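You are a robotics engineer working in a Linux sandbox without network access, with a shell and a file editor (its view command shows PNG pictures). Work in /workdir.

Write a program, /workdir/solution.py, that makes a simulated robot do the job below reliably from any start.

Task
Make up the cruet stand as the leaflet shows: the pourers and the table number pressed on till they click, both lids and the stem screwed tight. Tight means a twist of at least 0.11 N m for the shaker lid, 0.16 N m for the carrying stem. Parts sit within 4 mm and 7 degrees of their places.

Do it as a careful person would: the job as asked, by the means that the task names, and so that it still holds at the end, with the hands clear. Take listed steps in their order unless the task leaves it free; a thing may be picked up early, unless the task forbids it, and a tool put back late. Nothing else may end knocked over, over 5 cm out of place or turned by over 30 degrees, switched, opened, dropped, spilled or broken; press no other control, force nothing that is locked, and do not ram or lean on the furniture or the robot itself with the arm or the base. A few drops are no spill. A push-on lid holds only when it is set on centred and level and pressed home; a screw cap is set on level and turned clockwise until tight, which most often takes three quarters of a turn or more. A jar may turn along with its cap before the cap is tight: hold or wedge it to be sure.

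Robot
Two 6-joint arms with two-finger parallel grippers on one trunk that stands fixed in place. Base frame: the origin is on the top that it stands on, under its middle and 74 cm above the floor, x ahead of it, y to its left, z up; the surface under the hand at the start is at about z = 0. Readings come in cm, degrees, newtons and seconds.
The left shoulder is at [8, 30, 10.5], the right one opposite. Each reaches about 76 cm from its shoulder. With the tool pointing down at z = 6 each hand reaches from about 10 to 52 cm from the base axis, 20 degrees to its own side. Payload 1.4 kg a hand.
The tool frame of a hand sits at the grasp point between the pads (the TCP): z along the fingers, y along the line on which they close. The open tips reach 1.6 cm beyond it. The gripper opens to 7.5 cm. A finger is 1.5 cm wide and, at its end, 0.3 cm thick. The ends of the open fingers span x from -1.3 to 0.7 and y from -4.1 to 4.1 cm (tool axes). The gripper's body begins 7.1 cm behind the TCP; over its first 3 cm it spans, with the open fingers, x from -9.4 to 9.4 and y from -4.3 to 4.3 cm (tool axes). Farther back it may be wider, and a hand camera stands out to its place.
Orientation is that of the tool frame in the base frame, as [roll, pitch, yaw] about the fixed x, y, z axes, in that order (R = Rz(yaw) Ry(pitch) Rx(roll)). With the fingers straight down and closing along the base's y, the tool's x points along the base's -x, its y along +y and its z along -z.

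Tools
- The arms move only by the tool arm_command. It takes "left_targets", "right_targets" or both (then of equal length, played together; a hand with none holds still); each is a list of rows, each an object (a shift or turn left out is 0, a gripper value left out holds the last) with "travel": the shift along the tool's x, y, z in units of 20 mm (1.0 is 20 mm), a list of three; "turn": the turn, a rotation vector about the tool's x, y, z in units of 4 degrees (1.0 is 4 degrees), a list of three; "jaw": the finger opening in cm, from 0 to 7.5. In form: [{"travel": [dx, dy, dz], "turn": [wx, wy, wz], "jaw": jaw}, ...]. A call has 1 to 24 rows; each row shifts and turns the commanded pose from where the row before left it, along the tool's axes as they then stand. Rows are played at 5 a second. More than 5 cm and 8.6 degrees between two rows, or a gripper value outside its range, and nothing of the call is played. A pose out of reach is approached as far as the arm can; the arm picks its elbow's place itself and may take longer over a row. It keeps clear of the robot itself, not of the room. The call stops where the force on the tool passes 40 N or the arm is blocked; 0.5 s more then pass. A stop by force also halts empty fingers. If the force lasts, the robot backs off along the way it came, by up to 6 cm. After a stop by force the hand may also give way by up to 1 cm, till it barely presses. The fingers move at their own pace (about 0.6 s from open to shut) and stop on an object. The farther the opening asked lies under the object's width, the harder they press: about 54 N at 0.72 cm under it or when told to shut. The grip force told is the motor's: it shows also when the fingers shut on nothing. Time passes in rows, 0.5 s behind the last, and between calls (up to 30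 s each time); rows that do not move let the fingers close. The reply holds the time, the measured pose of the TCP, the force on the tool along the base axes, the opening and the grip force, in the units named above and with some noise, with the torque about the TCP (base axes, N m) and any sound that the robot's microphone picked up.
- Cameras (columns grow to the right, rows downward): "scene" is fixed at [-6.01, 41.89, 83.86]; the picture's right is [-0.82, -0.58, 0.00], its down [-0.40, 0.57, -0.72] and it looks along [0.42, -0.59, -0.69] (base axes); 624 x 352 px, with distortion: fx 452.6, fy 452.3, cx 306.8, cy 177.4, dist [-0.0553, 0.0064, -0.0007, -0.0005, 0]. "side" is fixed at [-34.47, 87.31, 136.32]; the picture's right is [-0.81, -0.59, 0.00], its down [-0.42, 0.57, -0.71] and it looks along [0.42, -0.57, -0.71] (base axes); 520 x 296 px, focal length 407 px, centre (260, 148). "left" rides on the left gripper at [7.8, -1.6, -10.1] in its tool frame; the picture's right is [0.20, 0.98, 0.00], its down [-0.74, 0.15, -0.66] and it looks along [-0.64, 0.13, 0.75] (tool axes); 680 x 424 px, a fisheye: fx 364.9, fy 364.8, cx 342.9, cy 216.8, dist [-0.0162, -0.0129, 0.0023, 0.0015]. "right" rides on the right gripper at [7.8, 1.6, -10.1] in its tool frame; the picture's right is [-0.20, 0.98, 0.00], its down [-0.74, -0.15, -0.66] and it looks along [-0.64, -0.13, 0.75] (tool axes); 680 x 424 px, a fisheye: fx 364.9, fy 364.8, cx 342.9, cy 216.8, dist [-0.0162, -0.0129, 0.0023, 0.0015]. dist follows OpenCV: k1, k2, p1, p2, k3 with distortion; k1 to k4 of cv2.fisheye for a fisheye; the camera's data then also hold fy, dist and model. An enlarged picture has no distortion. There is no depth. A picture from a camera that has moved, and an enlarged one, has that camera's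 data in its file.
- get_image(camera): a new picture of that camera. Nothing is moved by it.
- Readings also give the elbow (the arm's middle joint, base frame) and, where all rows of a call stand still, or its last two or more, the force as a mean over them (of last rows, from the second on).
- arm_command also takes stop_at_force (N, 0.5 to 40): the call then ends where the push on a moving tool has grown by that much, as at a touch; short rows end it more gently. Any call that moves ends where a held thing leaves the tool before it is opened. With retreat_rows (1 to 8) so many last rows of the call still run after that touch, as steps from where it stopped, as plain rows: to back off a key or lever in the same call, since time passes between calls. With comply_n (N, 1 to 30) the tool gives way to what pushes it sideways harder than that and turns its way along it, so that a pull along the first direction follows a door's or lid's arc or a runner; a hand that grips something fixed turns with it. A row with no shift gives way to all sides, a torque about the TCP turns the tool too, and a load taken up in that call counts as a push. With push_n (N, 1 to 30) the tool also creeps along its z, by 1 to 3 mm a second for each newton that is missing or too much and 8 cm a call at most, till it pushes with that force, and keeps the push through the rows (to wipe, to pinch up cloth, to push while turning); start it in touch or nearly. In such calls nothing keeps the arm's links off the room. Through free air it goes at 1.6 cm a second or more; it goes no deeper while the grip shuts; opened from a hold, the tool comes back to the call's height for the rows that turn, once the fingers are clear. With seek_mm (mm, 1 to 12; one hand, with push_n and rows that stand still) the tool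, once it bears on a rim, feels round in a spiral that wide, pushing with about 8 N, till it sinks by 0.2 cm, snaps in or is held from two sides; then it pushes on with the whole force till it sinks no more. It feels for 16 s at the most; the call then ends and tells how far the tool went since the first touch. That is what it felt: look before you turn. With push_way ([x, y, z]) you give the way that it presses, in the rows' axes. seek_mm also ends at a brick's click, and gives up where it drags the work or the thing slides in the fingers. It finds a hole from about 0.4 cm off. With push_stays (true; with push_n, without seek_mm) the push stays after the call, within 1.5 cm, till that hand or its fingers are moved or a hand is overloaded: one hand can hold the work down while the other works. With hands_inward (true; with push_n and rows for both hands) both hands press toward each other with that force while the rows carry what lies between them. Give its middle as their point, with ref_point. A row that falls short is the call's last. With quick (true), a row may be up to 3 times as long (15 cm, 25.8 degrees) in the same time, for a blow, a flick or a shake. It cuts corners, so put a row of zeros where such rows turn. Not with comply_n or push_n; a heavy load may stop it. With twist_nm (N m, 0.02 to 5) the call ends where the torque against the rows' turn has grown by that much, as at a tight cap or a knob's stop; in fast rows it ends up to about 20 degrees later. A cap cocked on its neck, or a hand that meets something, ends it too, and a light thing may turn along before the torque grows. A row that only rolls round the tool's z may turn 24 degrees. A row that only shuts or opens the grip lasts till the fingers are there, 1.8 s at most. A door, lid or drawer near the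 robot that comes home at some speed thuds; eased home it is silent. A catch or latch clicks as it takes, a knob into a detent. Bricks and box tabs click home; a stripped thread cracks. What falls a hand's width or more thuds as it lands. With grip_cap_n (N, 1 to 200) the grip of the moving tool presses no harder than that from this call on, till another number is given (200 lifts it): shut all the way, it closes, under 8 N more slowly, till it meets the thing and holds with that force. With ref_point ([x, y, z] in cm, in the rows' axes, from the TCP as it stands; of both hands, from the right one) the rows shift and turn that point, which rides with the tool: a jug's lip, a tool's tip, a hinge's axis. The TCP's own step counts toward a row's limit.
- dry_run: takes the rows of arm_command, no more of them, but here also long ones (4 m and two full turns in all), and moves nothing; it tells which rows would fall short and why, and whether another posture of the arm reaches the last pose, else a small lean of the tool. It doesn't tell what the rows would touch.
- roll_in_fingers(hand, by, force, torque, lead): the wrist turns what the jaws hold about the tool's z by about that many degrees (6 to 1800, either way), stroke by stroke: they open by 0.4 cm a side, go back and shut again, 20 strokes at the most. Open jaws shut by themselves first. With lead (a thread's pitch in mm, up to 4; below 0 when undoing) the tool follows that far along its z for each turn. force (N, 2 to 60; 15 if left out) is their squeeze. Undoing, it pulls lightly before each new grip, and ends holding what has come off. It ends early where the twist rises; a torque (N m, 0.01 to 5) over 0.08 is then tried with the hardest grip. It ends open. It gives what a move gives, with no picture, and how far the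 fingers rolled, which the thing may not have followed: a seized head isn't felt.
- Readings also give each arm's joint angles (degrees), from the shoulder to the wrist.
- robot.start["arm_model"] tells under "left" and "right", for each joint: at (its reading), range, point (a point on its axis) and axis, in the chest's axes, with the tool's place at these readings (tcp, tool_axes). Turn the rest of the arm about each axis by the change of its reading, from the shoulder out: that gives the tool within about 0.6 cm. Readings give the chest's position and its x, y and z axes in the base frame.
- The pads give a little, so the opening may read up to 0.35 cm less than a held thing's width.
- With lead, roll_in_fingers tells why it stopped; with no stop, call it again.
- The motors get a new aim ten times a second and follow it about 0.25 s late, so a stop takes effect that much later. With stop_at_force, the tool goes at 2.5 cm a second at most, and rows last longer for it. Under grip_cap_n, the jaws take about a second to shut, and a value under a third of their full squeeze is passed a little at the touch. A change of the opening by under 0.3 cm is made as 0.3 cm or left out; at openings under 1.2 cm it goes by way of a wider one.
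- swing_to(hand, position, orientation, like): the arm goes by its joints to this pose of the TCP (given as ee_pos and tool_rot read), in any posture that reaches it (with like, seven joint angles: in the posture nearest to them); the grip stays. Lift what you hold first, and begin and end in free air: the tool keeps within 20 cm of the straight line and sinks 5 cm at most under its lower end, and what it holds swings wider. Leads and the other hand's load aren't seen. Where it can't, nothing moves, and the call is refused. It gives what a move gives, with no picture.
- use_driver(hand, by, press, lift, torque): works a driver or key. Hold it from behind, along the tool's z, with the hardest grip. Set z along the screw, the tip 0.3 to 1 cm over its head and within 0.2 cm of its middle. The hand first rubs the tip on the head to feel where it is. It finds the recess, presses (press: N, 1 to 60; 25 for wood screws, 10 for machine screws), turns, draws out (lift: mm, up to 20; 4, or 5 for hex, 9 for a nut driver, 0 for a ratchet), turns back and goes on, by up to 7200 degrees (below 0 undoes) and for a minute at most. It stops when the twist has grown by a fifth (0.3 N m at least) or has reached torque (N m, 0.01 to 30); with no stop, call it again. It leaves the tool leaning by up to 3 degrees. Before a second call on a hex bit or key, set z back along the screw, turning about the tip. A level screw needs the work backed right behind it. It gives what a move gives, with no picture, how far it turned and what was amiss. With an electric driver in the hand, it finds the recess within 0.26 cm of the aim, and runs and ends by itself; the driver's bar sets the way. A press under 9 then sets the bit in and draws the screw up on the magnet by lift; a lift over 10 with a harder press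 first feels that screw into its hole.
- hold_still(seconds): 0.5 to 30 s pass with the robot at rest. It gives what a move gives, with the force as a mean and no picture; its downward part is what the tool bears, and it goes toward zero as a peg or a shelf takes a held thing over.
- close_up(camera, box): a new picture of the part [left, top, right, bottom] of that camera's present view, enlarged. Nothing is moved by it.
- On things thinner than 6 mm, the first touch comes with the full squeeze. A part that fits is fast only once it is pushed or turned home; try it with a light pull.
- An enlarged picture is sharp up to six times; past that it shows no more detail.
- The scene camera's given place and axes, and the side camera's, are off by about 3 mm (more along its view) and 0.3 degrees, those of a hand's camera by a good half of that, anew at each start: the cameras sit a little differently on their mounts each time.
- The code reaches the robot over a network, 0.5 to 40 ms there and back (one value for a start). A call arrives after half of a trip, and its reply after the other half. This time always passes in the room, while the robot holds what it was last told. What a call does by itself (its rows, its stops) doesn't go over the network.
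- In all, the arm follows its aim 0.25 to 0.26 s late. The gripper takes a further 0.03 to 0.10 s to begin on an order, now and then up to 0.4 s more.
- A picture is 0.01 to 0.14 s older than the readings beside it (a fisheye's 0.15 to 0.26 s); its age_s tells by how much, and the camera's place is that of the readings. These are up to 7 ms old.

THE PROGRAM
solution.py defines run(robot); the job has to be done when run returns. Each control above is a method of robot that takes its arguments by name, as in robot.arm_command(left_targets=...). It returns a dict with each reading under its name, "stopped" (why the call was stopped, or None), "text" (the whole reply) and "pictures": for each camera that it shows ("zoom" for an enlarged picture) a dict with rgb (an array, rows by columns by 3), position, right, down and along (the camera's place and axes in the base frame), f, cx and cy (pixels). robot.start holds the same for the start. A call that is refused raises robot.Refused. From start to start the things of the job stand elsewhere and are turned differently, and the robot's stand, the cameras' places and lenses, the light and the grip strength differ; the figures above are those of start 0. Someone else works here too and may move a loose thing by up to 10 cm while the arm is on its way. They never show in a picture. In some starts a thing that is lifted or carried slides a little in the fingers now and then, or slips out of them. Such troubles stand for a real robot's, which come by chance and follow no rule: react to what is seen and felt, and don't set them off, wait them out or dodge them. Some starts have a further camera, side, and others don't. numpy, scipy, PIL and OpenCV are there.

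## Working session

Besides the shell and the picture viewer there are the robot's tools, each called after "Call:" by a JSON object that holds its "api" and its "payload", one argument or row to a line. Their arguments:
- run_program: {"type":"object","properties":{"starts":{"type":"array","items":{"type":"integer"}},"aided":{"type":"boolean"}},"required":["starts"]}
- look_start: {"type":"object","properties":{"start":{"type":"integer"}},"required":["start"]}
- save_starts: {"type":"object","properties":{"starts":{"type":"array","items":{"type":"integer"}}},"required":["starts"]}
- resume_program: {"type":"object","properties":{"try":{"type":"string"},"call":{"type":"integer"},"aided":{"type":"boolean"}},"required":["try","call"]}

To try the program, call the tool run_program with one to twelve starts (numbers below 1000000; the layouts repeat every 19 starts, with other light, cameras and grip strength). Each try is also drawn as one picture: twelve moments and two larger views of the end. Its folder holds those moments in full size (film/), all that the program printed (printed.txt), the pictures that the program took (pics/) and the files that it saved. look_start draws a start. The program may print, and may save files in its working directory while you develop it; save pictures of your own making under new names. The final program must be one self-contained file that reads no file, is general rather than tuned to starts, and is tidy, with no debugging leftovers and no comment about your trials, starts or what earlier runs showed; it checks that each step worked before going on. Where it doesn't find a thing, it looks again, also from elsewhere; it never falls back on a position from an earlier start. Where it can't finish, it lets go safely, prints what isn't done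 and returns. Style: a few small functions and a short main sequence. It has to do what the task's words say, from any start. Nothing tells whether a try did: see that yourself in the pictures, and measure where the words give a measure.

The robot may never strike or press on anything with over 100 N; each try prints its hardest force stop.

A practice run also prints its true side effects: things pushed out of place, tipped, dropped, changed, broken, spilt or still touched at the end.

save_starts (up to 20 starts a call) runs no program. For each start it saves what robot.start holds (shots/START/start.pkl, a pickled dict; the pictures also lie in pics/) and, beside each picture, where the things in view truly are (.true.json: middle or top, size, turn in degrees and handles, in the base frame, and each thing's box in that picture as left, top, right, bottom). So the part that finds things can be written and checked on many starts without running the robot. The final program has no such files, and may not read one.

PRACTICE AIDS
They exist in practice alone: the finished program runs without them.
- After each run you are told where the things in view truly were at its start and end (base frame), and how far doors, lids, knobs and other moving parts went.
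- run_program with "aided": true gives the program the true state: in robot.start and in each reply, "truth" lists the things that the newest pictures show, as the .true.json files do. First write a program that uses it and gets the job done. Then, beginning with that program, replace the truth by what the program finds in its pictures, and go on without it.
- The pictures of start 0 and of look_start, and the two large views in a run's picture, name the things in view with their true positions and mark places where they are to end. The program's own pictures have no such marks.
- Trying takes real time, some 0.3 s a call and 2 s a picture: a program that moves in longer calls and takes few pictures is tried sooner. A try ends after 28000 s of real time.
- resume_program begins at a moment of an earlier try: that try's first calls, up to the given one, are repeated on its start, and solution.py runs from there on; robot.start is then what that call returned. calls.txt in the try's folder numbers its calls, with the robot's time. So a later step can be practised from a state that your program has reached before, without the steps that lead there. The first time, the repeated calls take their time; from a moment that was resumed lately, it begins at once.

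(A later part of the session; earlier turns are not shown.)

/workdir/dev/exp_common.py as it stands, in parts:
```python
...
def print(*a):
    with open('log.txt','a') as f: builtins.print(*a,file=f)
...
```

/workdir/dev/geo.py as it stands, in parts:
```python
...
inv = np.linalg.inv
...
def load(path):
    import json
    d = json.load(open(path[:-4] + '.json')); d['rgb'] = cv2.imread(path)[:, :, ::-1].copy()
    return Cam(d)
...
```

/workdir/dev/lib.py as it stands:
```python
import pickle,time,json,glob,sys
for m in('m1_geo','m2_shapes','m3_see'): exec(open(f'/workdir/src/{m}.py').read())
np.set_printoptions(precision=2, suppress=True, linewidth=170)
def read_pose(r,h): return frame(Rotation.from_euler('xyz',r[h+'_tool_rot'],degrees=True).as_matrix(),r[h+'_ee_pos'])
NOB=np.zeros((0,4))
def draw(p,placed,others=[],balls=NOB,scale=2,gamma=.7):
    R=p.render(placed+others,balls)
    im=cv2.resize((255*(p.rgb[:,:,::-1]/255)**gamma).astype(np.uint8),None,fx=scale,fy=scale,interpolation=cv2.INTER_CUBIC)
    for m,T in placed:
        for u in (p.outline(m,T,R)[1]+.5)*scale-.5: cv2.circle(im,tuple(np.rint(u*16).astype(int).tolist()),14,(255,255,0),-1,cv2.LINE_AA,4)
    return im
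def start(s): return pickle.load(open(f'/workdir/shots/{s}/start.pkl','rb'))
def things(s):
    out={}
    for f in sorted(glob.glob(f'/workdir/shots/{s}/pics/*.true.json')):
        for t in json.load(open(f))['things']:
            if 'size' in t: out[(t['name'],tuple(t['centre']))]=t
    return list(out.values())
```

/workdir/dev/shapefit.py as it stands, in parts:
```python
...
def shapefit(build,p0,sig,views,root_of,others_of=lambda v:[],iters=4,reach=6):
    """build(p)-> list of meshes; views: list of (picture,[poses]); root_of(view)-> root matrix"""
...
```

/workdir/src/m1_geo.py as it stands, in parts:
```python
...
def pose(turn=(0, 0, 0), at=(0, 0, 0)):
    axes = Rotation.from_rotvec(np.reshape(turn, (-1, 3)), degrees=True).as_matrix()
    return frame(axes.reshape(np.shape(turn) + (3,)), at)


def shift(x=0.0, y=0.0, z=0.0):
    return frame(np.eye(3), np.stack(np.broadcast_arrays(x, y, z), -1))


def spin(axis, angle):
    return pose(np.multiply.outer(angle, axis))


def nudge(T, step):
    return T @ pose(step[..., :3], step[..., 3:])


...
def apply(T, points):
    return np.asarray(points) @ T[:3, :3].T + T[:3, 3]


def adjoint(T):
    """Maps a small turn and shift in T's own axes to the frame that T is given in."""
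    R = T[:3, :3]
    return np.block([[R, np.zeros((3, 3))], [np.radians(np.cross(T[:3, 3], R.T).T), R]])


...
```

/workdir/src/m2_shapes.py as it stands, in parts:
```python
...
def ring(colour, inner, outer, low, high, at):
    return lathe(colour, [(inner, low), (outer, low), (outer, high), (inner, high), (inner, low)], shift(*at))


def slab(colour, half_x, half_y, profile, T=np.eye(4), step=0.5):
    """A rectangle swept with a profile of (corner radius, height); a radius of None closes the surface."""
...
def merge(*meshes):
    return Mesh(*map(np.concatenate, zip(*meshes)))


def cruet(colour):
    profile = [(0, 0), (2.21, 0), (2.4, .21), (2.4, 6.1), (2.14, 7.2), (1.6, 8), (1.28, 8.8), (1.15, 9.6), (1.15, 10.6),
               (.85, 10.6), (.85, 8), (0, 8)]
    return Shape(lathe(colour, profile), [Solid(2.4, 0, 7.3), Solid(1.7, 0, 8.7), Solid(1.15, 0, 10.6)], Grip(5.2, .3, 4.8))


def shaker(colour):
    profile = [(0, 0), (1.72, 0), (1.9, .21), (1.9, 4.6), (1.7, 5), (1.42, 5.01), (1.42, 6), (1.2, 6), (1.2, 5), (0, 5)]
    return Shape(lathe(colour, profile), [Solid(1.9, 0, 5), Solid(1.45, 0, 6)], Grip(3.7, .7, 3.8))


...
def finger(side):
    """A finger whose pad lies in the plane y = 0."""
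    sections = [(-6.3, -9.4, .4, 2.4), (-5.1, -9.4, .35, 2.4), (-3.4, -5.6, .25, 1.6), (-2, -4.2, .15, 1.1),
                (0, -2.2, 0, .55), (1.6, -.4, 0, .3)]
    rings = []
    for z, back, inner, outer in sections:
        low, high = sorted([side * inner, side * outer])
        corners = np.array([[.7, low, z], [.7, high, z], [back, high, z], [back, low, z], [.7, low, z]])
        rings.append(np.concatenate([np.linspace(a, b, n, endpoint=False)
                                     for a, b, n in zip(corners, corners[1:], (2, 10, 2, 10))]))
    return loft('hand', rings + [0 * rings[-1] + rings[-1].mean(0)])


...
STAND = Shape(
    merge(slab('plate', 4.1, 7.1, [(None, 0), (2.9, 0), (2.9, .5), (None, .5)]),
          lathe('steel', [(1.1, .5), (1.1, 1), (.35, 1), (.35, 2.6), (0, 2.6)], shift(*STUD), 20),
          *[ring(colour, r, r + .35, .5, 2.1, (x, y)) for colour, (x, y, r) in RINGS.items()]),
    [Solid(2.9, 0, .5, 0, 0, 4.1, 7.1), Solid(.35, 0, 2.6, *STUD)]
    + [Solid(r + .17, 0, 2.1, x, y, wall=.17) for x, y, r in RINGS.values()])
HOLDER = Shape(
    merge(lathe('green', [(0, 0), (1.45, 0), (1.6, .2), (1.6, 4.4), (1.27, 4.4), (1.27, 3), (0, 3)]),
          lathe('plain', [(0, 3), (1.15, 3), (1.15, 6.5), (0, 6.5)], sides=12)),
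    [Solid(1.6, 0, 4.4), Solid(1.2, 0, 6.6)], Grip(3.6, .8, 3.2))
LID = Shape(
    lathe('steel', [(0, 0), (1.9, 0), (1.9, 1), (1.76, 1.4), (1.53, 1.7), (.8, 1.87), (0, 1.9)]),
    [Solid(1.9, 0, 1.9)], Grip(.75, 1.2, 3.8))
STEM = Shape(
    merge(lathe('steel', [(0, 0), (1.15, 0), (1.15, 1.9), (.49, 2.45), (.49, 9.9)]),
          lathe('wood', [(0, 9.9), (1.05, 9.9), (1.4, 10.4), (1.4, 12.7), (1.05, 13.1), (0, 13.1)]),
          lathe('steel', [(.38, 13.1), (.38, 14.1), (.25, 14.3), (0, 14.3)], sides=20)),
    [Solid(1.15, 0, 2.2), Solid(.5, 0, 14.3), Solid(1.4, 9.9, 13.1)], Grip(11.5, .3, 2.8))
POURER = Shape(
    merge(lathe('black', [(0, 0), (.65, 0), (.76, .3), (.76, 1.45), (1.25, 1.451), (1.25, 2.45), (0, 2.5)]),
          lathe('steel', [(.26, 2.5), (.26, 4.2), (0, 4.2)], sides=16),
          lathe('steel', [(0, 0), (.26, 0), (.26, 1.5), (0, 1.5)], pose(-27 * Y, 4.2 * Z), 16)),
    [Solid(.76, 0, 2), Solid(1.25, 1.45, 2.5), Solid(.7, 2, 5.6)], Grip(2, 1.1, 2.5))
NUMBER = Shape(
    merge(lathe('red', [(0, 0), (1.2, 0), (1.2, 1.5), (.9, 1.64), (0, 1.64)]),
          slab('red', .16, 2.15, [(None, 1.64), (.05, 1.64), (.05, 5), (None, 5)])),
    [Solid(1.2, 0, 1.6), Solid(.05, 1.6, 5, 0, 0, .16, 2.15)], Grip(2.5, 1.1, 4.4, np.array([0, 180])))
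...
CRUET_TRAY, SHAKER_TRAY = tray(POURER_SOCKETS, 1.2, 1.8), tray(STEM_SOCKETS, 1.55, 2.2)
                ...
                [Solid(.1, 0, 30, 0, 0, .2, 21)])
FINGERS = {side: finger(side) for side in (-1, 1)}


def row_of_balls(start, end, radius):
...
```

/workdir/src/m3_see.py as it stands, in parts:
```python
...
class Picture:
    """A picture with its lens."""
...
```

View /workdir/pics/a.png

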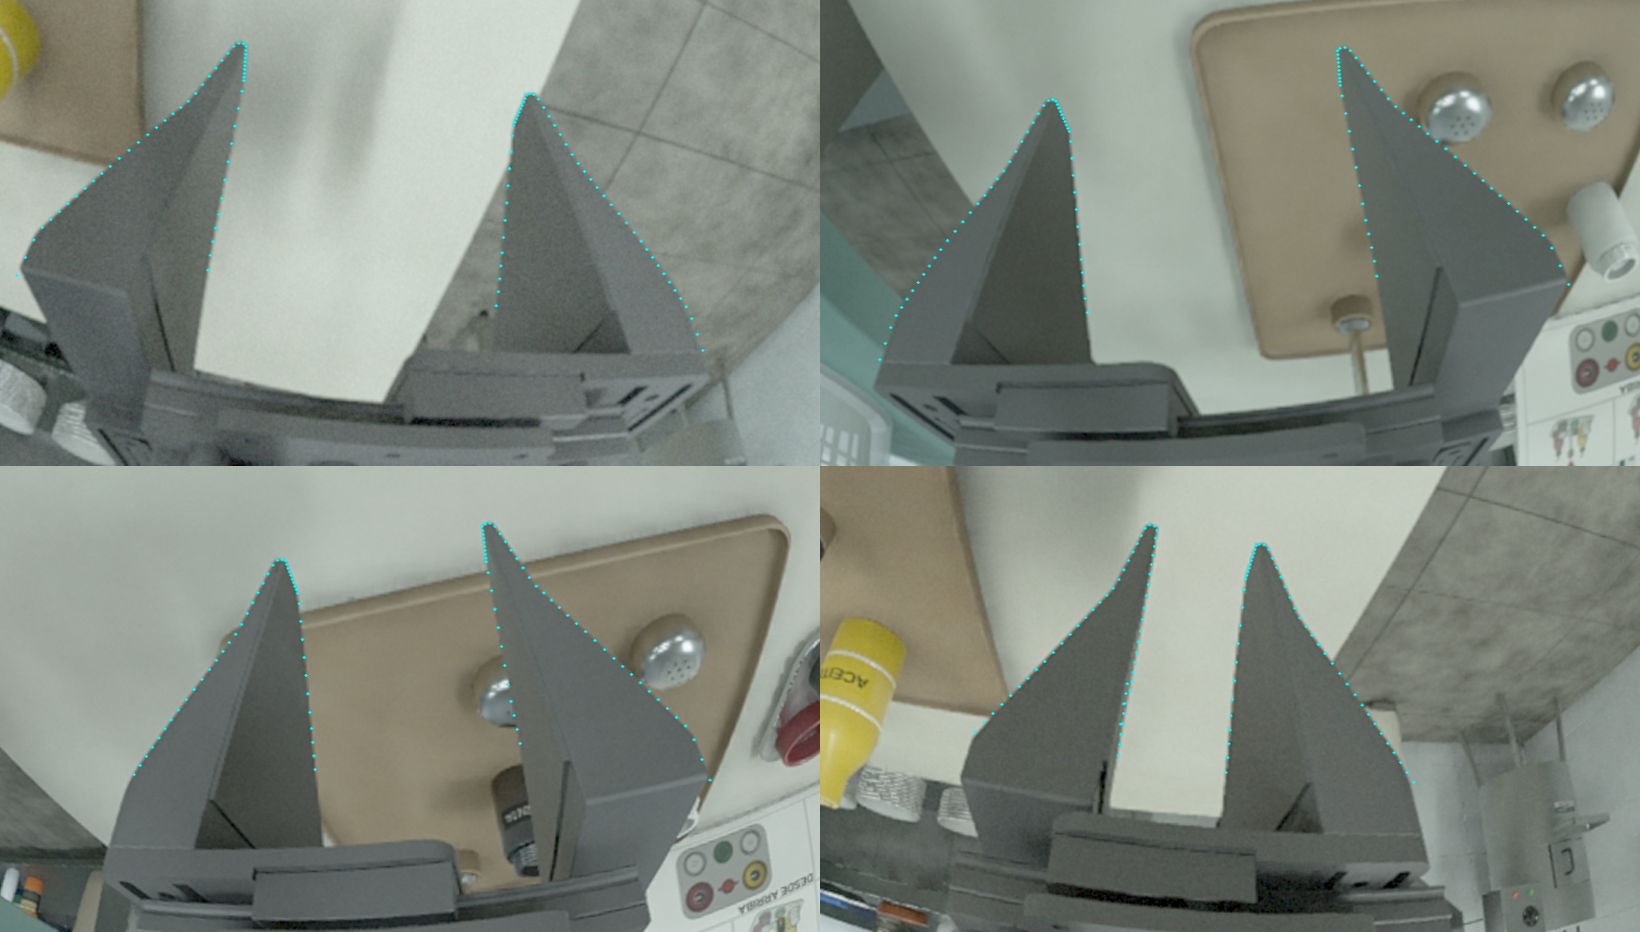

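```bash
cd /workdir/src; python - <<'E'
s=open('m2_shapes.py').read()
a=s.index("    sections = [(-6.3"); b=s.index("        rings.append(np.concatenate([np.linspace(a, b, n")
s=s[:a]+'''    sections = [(-6.3, .5, -9.4, .2, 2.6), (-5.1, .5, -9.4, .2, 2.6), (-3.4, .75, -5.5, .2, 1.6), (-2, .7, -3.75, .17, 1.1),
                (-1, .7, -2.65, .04, .7), (1.56, .67, -.52, 0, .27)]
    rings = []
    for z, front, back, inner, outer in sections:
        low, high = sorted([side * inner, side * outer])
        corners = np.array([[front, low, z], [front, high, z], [back, high, z], [back, low, z], [front, low, z]])
'''+s[b:]
s=s.replace("FINGERS = {side: finger(side) for side in (-1, 1)}\n","FINGERS = {side: finger(side) for side in (-1, 1)}\nPALM = slab('plain', 1, 4.3, [(None, -8.8), (.1, -8.8), (.1, -5.8), (None, -5.8)], shift(.3))\n")
open('m2_shapes.py','w').write(s)
E
cd ../dev; cat >> lib.py <<'E'
KIND={'cruet stand base':STAND,'small oil cruet':cruet('yellow'),'small vinegar cruet':cruet('red'),'glazed salt shaker':shaker('white'),'glazed pepper shaker':shaker('black'),'toothpick holder':HOLDER,'cruet pourer':POURER,'shaker lid':LID,'carrying stem':STEM,'table number':NUMBER}
def upright_pose(t): return pose((t['yaw']+90)*Z,np.array(t['centre'])-t['size'][2]/2*Z)
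E
cat > t.py <<'E'
exec(open('lib.py').read())
import collections
print(collections.Counter(t['name'] for s in range(19) for t in things(s)))
for s in range(19):
    th=things(s); st=[t for t in th if t['name']=='cruet stand base'][0]
    out=[]
    for t in th:
        if 'leaf' in t['name'] or 'card' in t['name']: out+=[np.array(t['centre'])-st['centre'],t['size'],t['yaw'],t['tilt']]
    for tr in [t for t in th if t['name']=='cruet tray']:
        T=upright_pose(tr)
        for t in th:
            if t['name'] in('cruet pourer','carrying stem') and t['tilt']<3:
                p=apply(inv(T),t['centre'])
                if abs(p[1])<13: out.append(p[:2].round(1))
    print(s,*out)
L=pickle.load(open('../runs/004_start6/log.pkl','rb')); ims=[]
th=things(6)
for e in [L[i] for i in(2,9,22,30)]:
    p=Picture(e['pic']); C=inv(p.given); placed=[]
    for t in th:
        if t['tilt']>3: continue
        if t['name'] in KIND: placed.append((KIND[t['name']].mesh,C@upright_pose(t)))
        if t['name']=='cruet tray': placed.append(((CRUET_TRAY if t['size'][2]<2 else SHAKER_TRAY).mesh,C@upright_pose(t)))
    r=np.zeros((7*len(placed),)*2); H=C@read_pose(e['read'],e['hand'])
    for i,(m,T) in enumerate(placed): r[7*i:7*i+6,:6]=adjoint(inv(T)@H)*[2.5,2.5,2.5,.7,.7,.7]; r[7*i+6,6]=.3
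    oth=[(FINGERS[s],H@shift(y=s*3.75)) for s in(-1,1)]+[(PALM,H)]
    t0=time.time(); u,_,f,sn=fit(p,placed,oth,NOB,r); print(time.time()-t0,f,sn.round())
    ims.append(draw(p,[(m,nudge(T,(x@u)[:6])) for (m,T),x in zip(placed,r.reshape(len(placed),7,-1))],oth,scale=1.3))
cv2.imwrite('../pics/a.png',np.vstack([np.hstack(ims[:2]),np.hstack(ims[2:4])]))
E
python t.py
```

```text
Counter({'cruet pourer': 38, 'shaker lid': 38, 'cruet tray': 38, 'cruet stand base': 19, 'small oil cruet': 19, 'small vinegar cruet': 19, 'glazed salt shaker': 19, 'glazed pepper shaker': 19, 'toothpick holder': 19, 'carrying stem': 19, 'table number': 19, 'leaflet': 8, 'spray arm tray': 5, 'salad spinner': 2})
0 [ 9. -6.] [-1.  5.]
1 [ 8.9 -6.1] [-1.1  5. ]
2 [26.5  0.  12. ] [42.0, 19.3, 26.5] -90.0 0 [ 9.  -5.9] [-1.1  5. ] [-1. -6.]
3 [27.3 -0.8 12. ] [42.0, 19.3, 26.5] -91.0 0 [-1.   5.1] [ 9.  -6.1]
4 [ 8.9 -6.1] [-1.  5.] [-1. -6.]
5 [ 9. -6.] [-1.1  5. ]
6 [ 9. -6.] [-1.  5.] [-1. -6.]
7 [26.9  3.3 12. ] [42.0, 19.3, 26.5] -89.0 0 [ 9. -6.] [-1.  5.]
8 [ 9. -6.] [-1.  5.] [-1. -6.]
9 [ 8.9 -6.1] [-1.  5.]
10 [ 9.1 -6. ] [-1.  5.]
11 [ 9. -6.] [-1.  5.]
12 [ 9. -6.] [-0.9  5. ]
13 [ 9.1 -5.9] [-1.  5.] [-1. -6.]
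14 [26.9  1.5 12. ] [42.0, 19.3, 26.5] -90.0 0 [-1.  5.] [ 9. -6.]
15 [27.2 -1.1 12. ] [42.0, 19.3, 26.5] -89.0 0 [-1.1  5. ] [-1.1 -6. ] [ 9. -6.]
16 [26.5  0.  12. ] [42.0, 19.3, 26.5] -90.0 0 [-1.   5.1] [ 8.9 -6. ]
17 [26.6  0.  12. ] [42.0, 19.3, 26.5] -90.0 0 [ 9. -6.] [-1.  5.]
18 [26.7 -1.5 12. ] [42.0, 19.3, 26.5] -90.0 0 [ 9. -6.] [-1.  5.] [-1. -6.]
0.4675452709197998 [0.49 0.6  0.28 0.47 0.   0.23 0.35 0.3  0.17 0.   0.   0.33 0.28] [492.  69.  42.  31.   0.  22.  12.  49.  10.   0.   0.  66.  44.]Traceback (most recent call last):
  File "/workdir/dev/t.py", line 24, in <module>
    r=np.zeros((7*len(placed),)*2); H=C@read_pose(e['read'],e['hand'])
                                                  ~^^^^^^^^
KeyError: 'read'
```

View /workdir/pics/a.png

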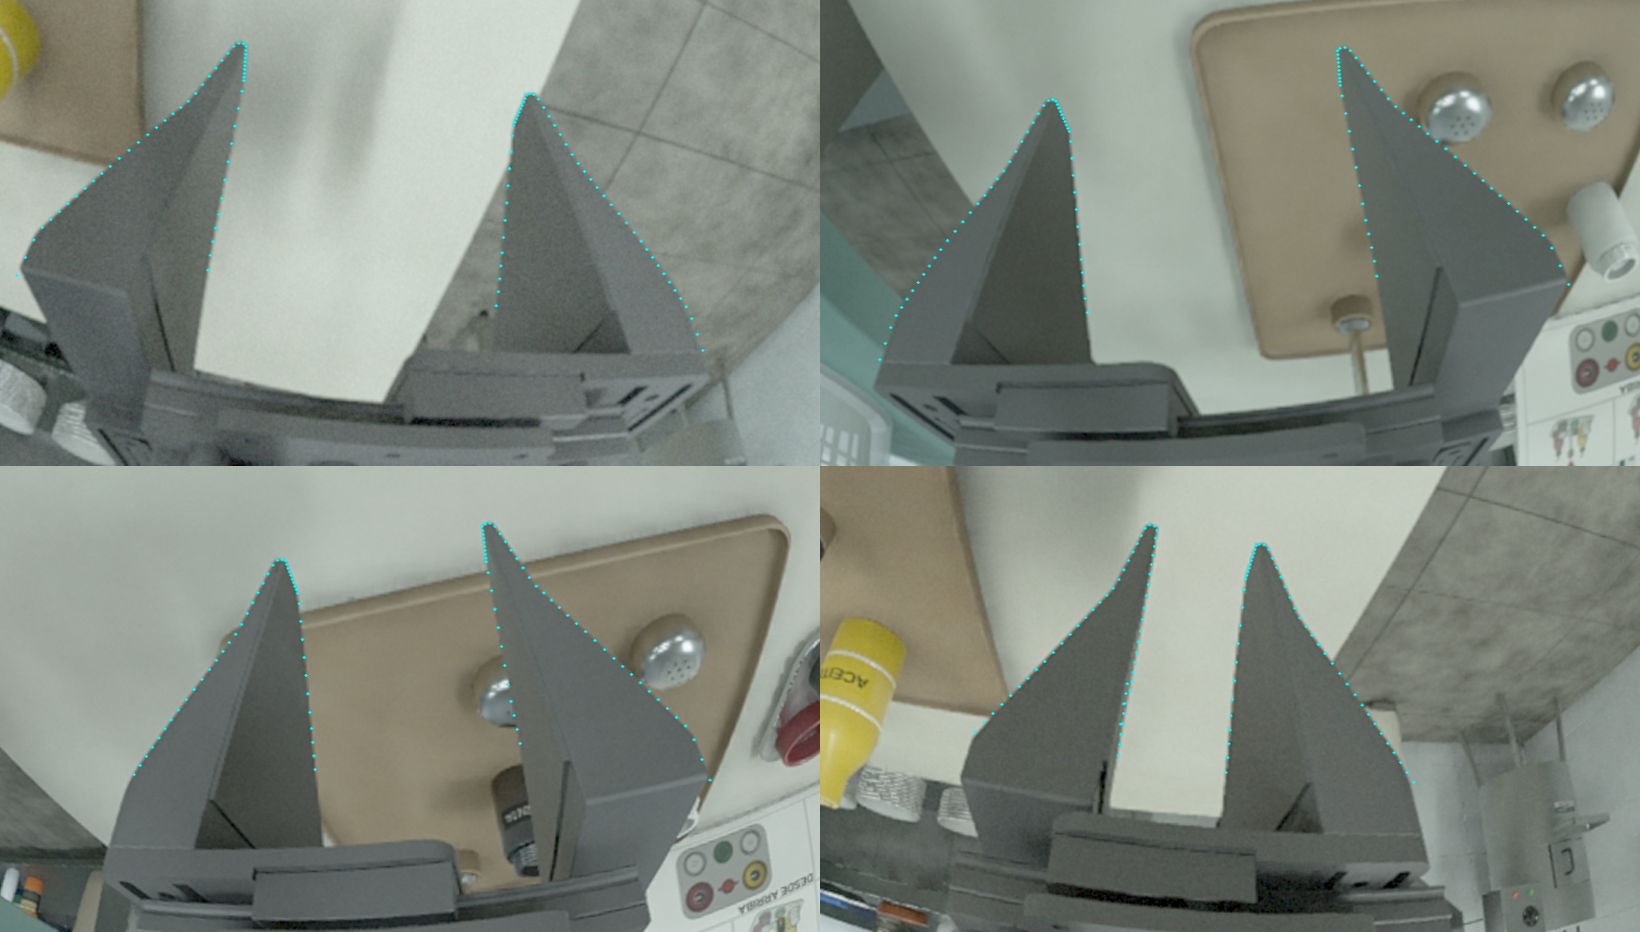

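```bash
cd /workdir/dev; cat > t.py <<'E'
exec(open('lib.py').read()); exec(open('shapefit.py').read())
def build(p):
    cr,rh,rw,pr,sr,lh,lw,lt,lx,lz=p
    def tr(sockets,radius,height): return merge(slab('tray',14.3,11.8,[(None,0),(cr,0),(cr,rh),(cr-rw,rh),(cr-rw,.4),(None,.4)],step=1.01),*[ring('tray',radius-.35,radius,.4,height,at) for at in sockets])
    return [tr(POURER_SOCKETS,pr,1.8),tr(STEM_SOCKETS,sr,2.2),slab('white',.1,lw,[(None,0),(.02,0),(.02,lh),(None,lh)],shift(lx,0,lz)@spin(Y,lt*10),1.03)]+[KIND[k].mesh for k in NAMES]
NAMES=['cruet stand base','small oil cruet','small vinegar cruet','glazed pepper shaker','toothpick holder','carrying stem']
views=[]
def add(s,pic,H=None):
    th=things(s); p=Picture(pic); C=inv(p.given); d={t['name']:t for t in th}
    trs=sorted([t for t in th if t['name']=='cruet tray'],key=lambda t:t['size'][2])
    lf=upright_pose(d['leaflet']) if 'leaflet' in d else shift(z=-500)
    views.append((p,[C@upright_pose(t) for t in trs]+[C@lf]+[C@upright_pose(d[k]) for k in NAMES],None if H is None else C@H))
for s in(6,8):
    for e in [e for e in pickle.load(open(f'../runs/004_start{s}/log.pkl','rb')) if 'read' in e][::4]: add(s,e['pic'],read_pose(e['read'],e['hand']))
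for s in(2,3,7,14,15,16,17,18):
    st=start(s)
    for c in st['pictures']: add(s,st['pictures'][c],read_pose(st,c) if c in('left','right') else None)
def root_of(v):
    r=np.zeros((63,63))
    for i,T in enumerate(v[1]):
        r[7*i:7*i+6,:6]=adjoint(inv(T)@v[2])*[2.5,2.5,2.5,.7,.7,.7] if v[2] is not None else adjoint(inv(T))*[.3,.3,.3,.3,.3,.5]
        r[7*i+6,6]=.3; r[7*i+2,7+i]=.3
    return r
oth=lambda v:[] if v[2] is None else [(FINGERS[s],v[2]@shift(y=s*3.75)) for s in(-1,1)]+[(PALM,v[2])]
p0=np.array([1.7,1.2,.4,1.2,1.55,29.7,21,2.7,-9.5,0]); p=shapefit(build,p0,[.3,.3,.2,.2,.2,1,.3,.5,.5,.2],views,root_of,oth,3,8)
ims=[]
sc=[v for v in views if v[2] is None]
for v in [views[3],views[12],sc[1],sc[5]]:
    placed=list(zip(build(p),v[1])); root=root_of(v); u=fit(v[0],placed,oth(v),NOB,root)[0]
    ims.append(cv2.resize(draw(v[0],[(m,nudge(T,(r@u)[:6])) for (m,T),r in zip(placed,root.reshape(9,7,-1))],oth(v),scale=1.3),(850,510)))
cv2.imwrite('../pics/a.png',np.vstack([np.hstack(ims[:2]),np.hstack(ims[2:4])]))
E
rm ../pics/a.png; time python t.py
```

```text
0 rms 1.29 found 0.32 mean u [-0.06 -0.06 -0.31 -0.15 -0.16 -0.16 -0.86] sd [0.56 0.7  0.73 0.49 0.4  0.81 0.71]
1 rms 1.21 found 0.33 mean u [-0.04 -0.09 -0.3  -0.1  -0.21 -0.28 -0.55] sd [0.55 0.68 0.73 0.53 0.49 0.75 0.63]
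2 rms 1.17 found 0.34 mean u [ 0.04 -0.07 -0.35 -0.15 -0.1  -0.29 -0.48] sd [0.58 0.7  0.74 0.54 0.44 0.49 0.69]
[ 1.7   0.94  0.4   1.47  1.43 30.48 21.11  2.89 -9.53  0.11]
[0.01 0.01 0.2  0.07 0.02 0.06 0.03 0.01 0.04 0.04]
real	0m55.422s
user	1m45.639s
sys	0m1.838s
```

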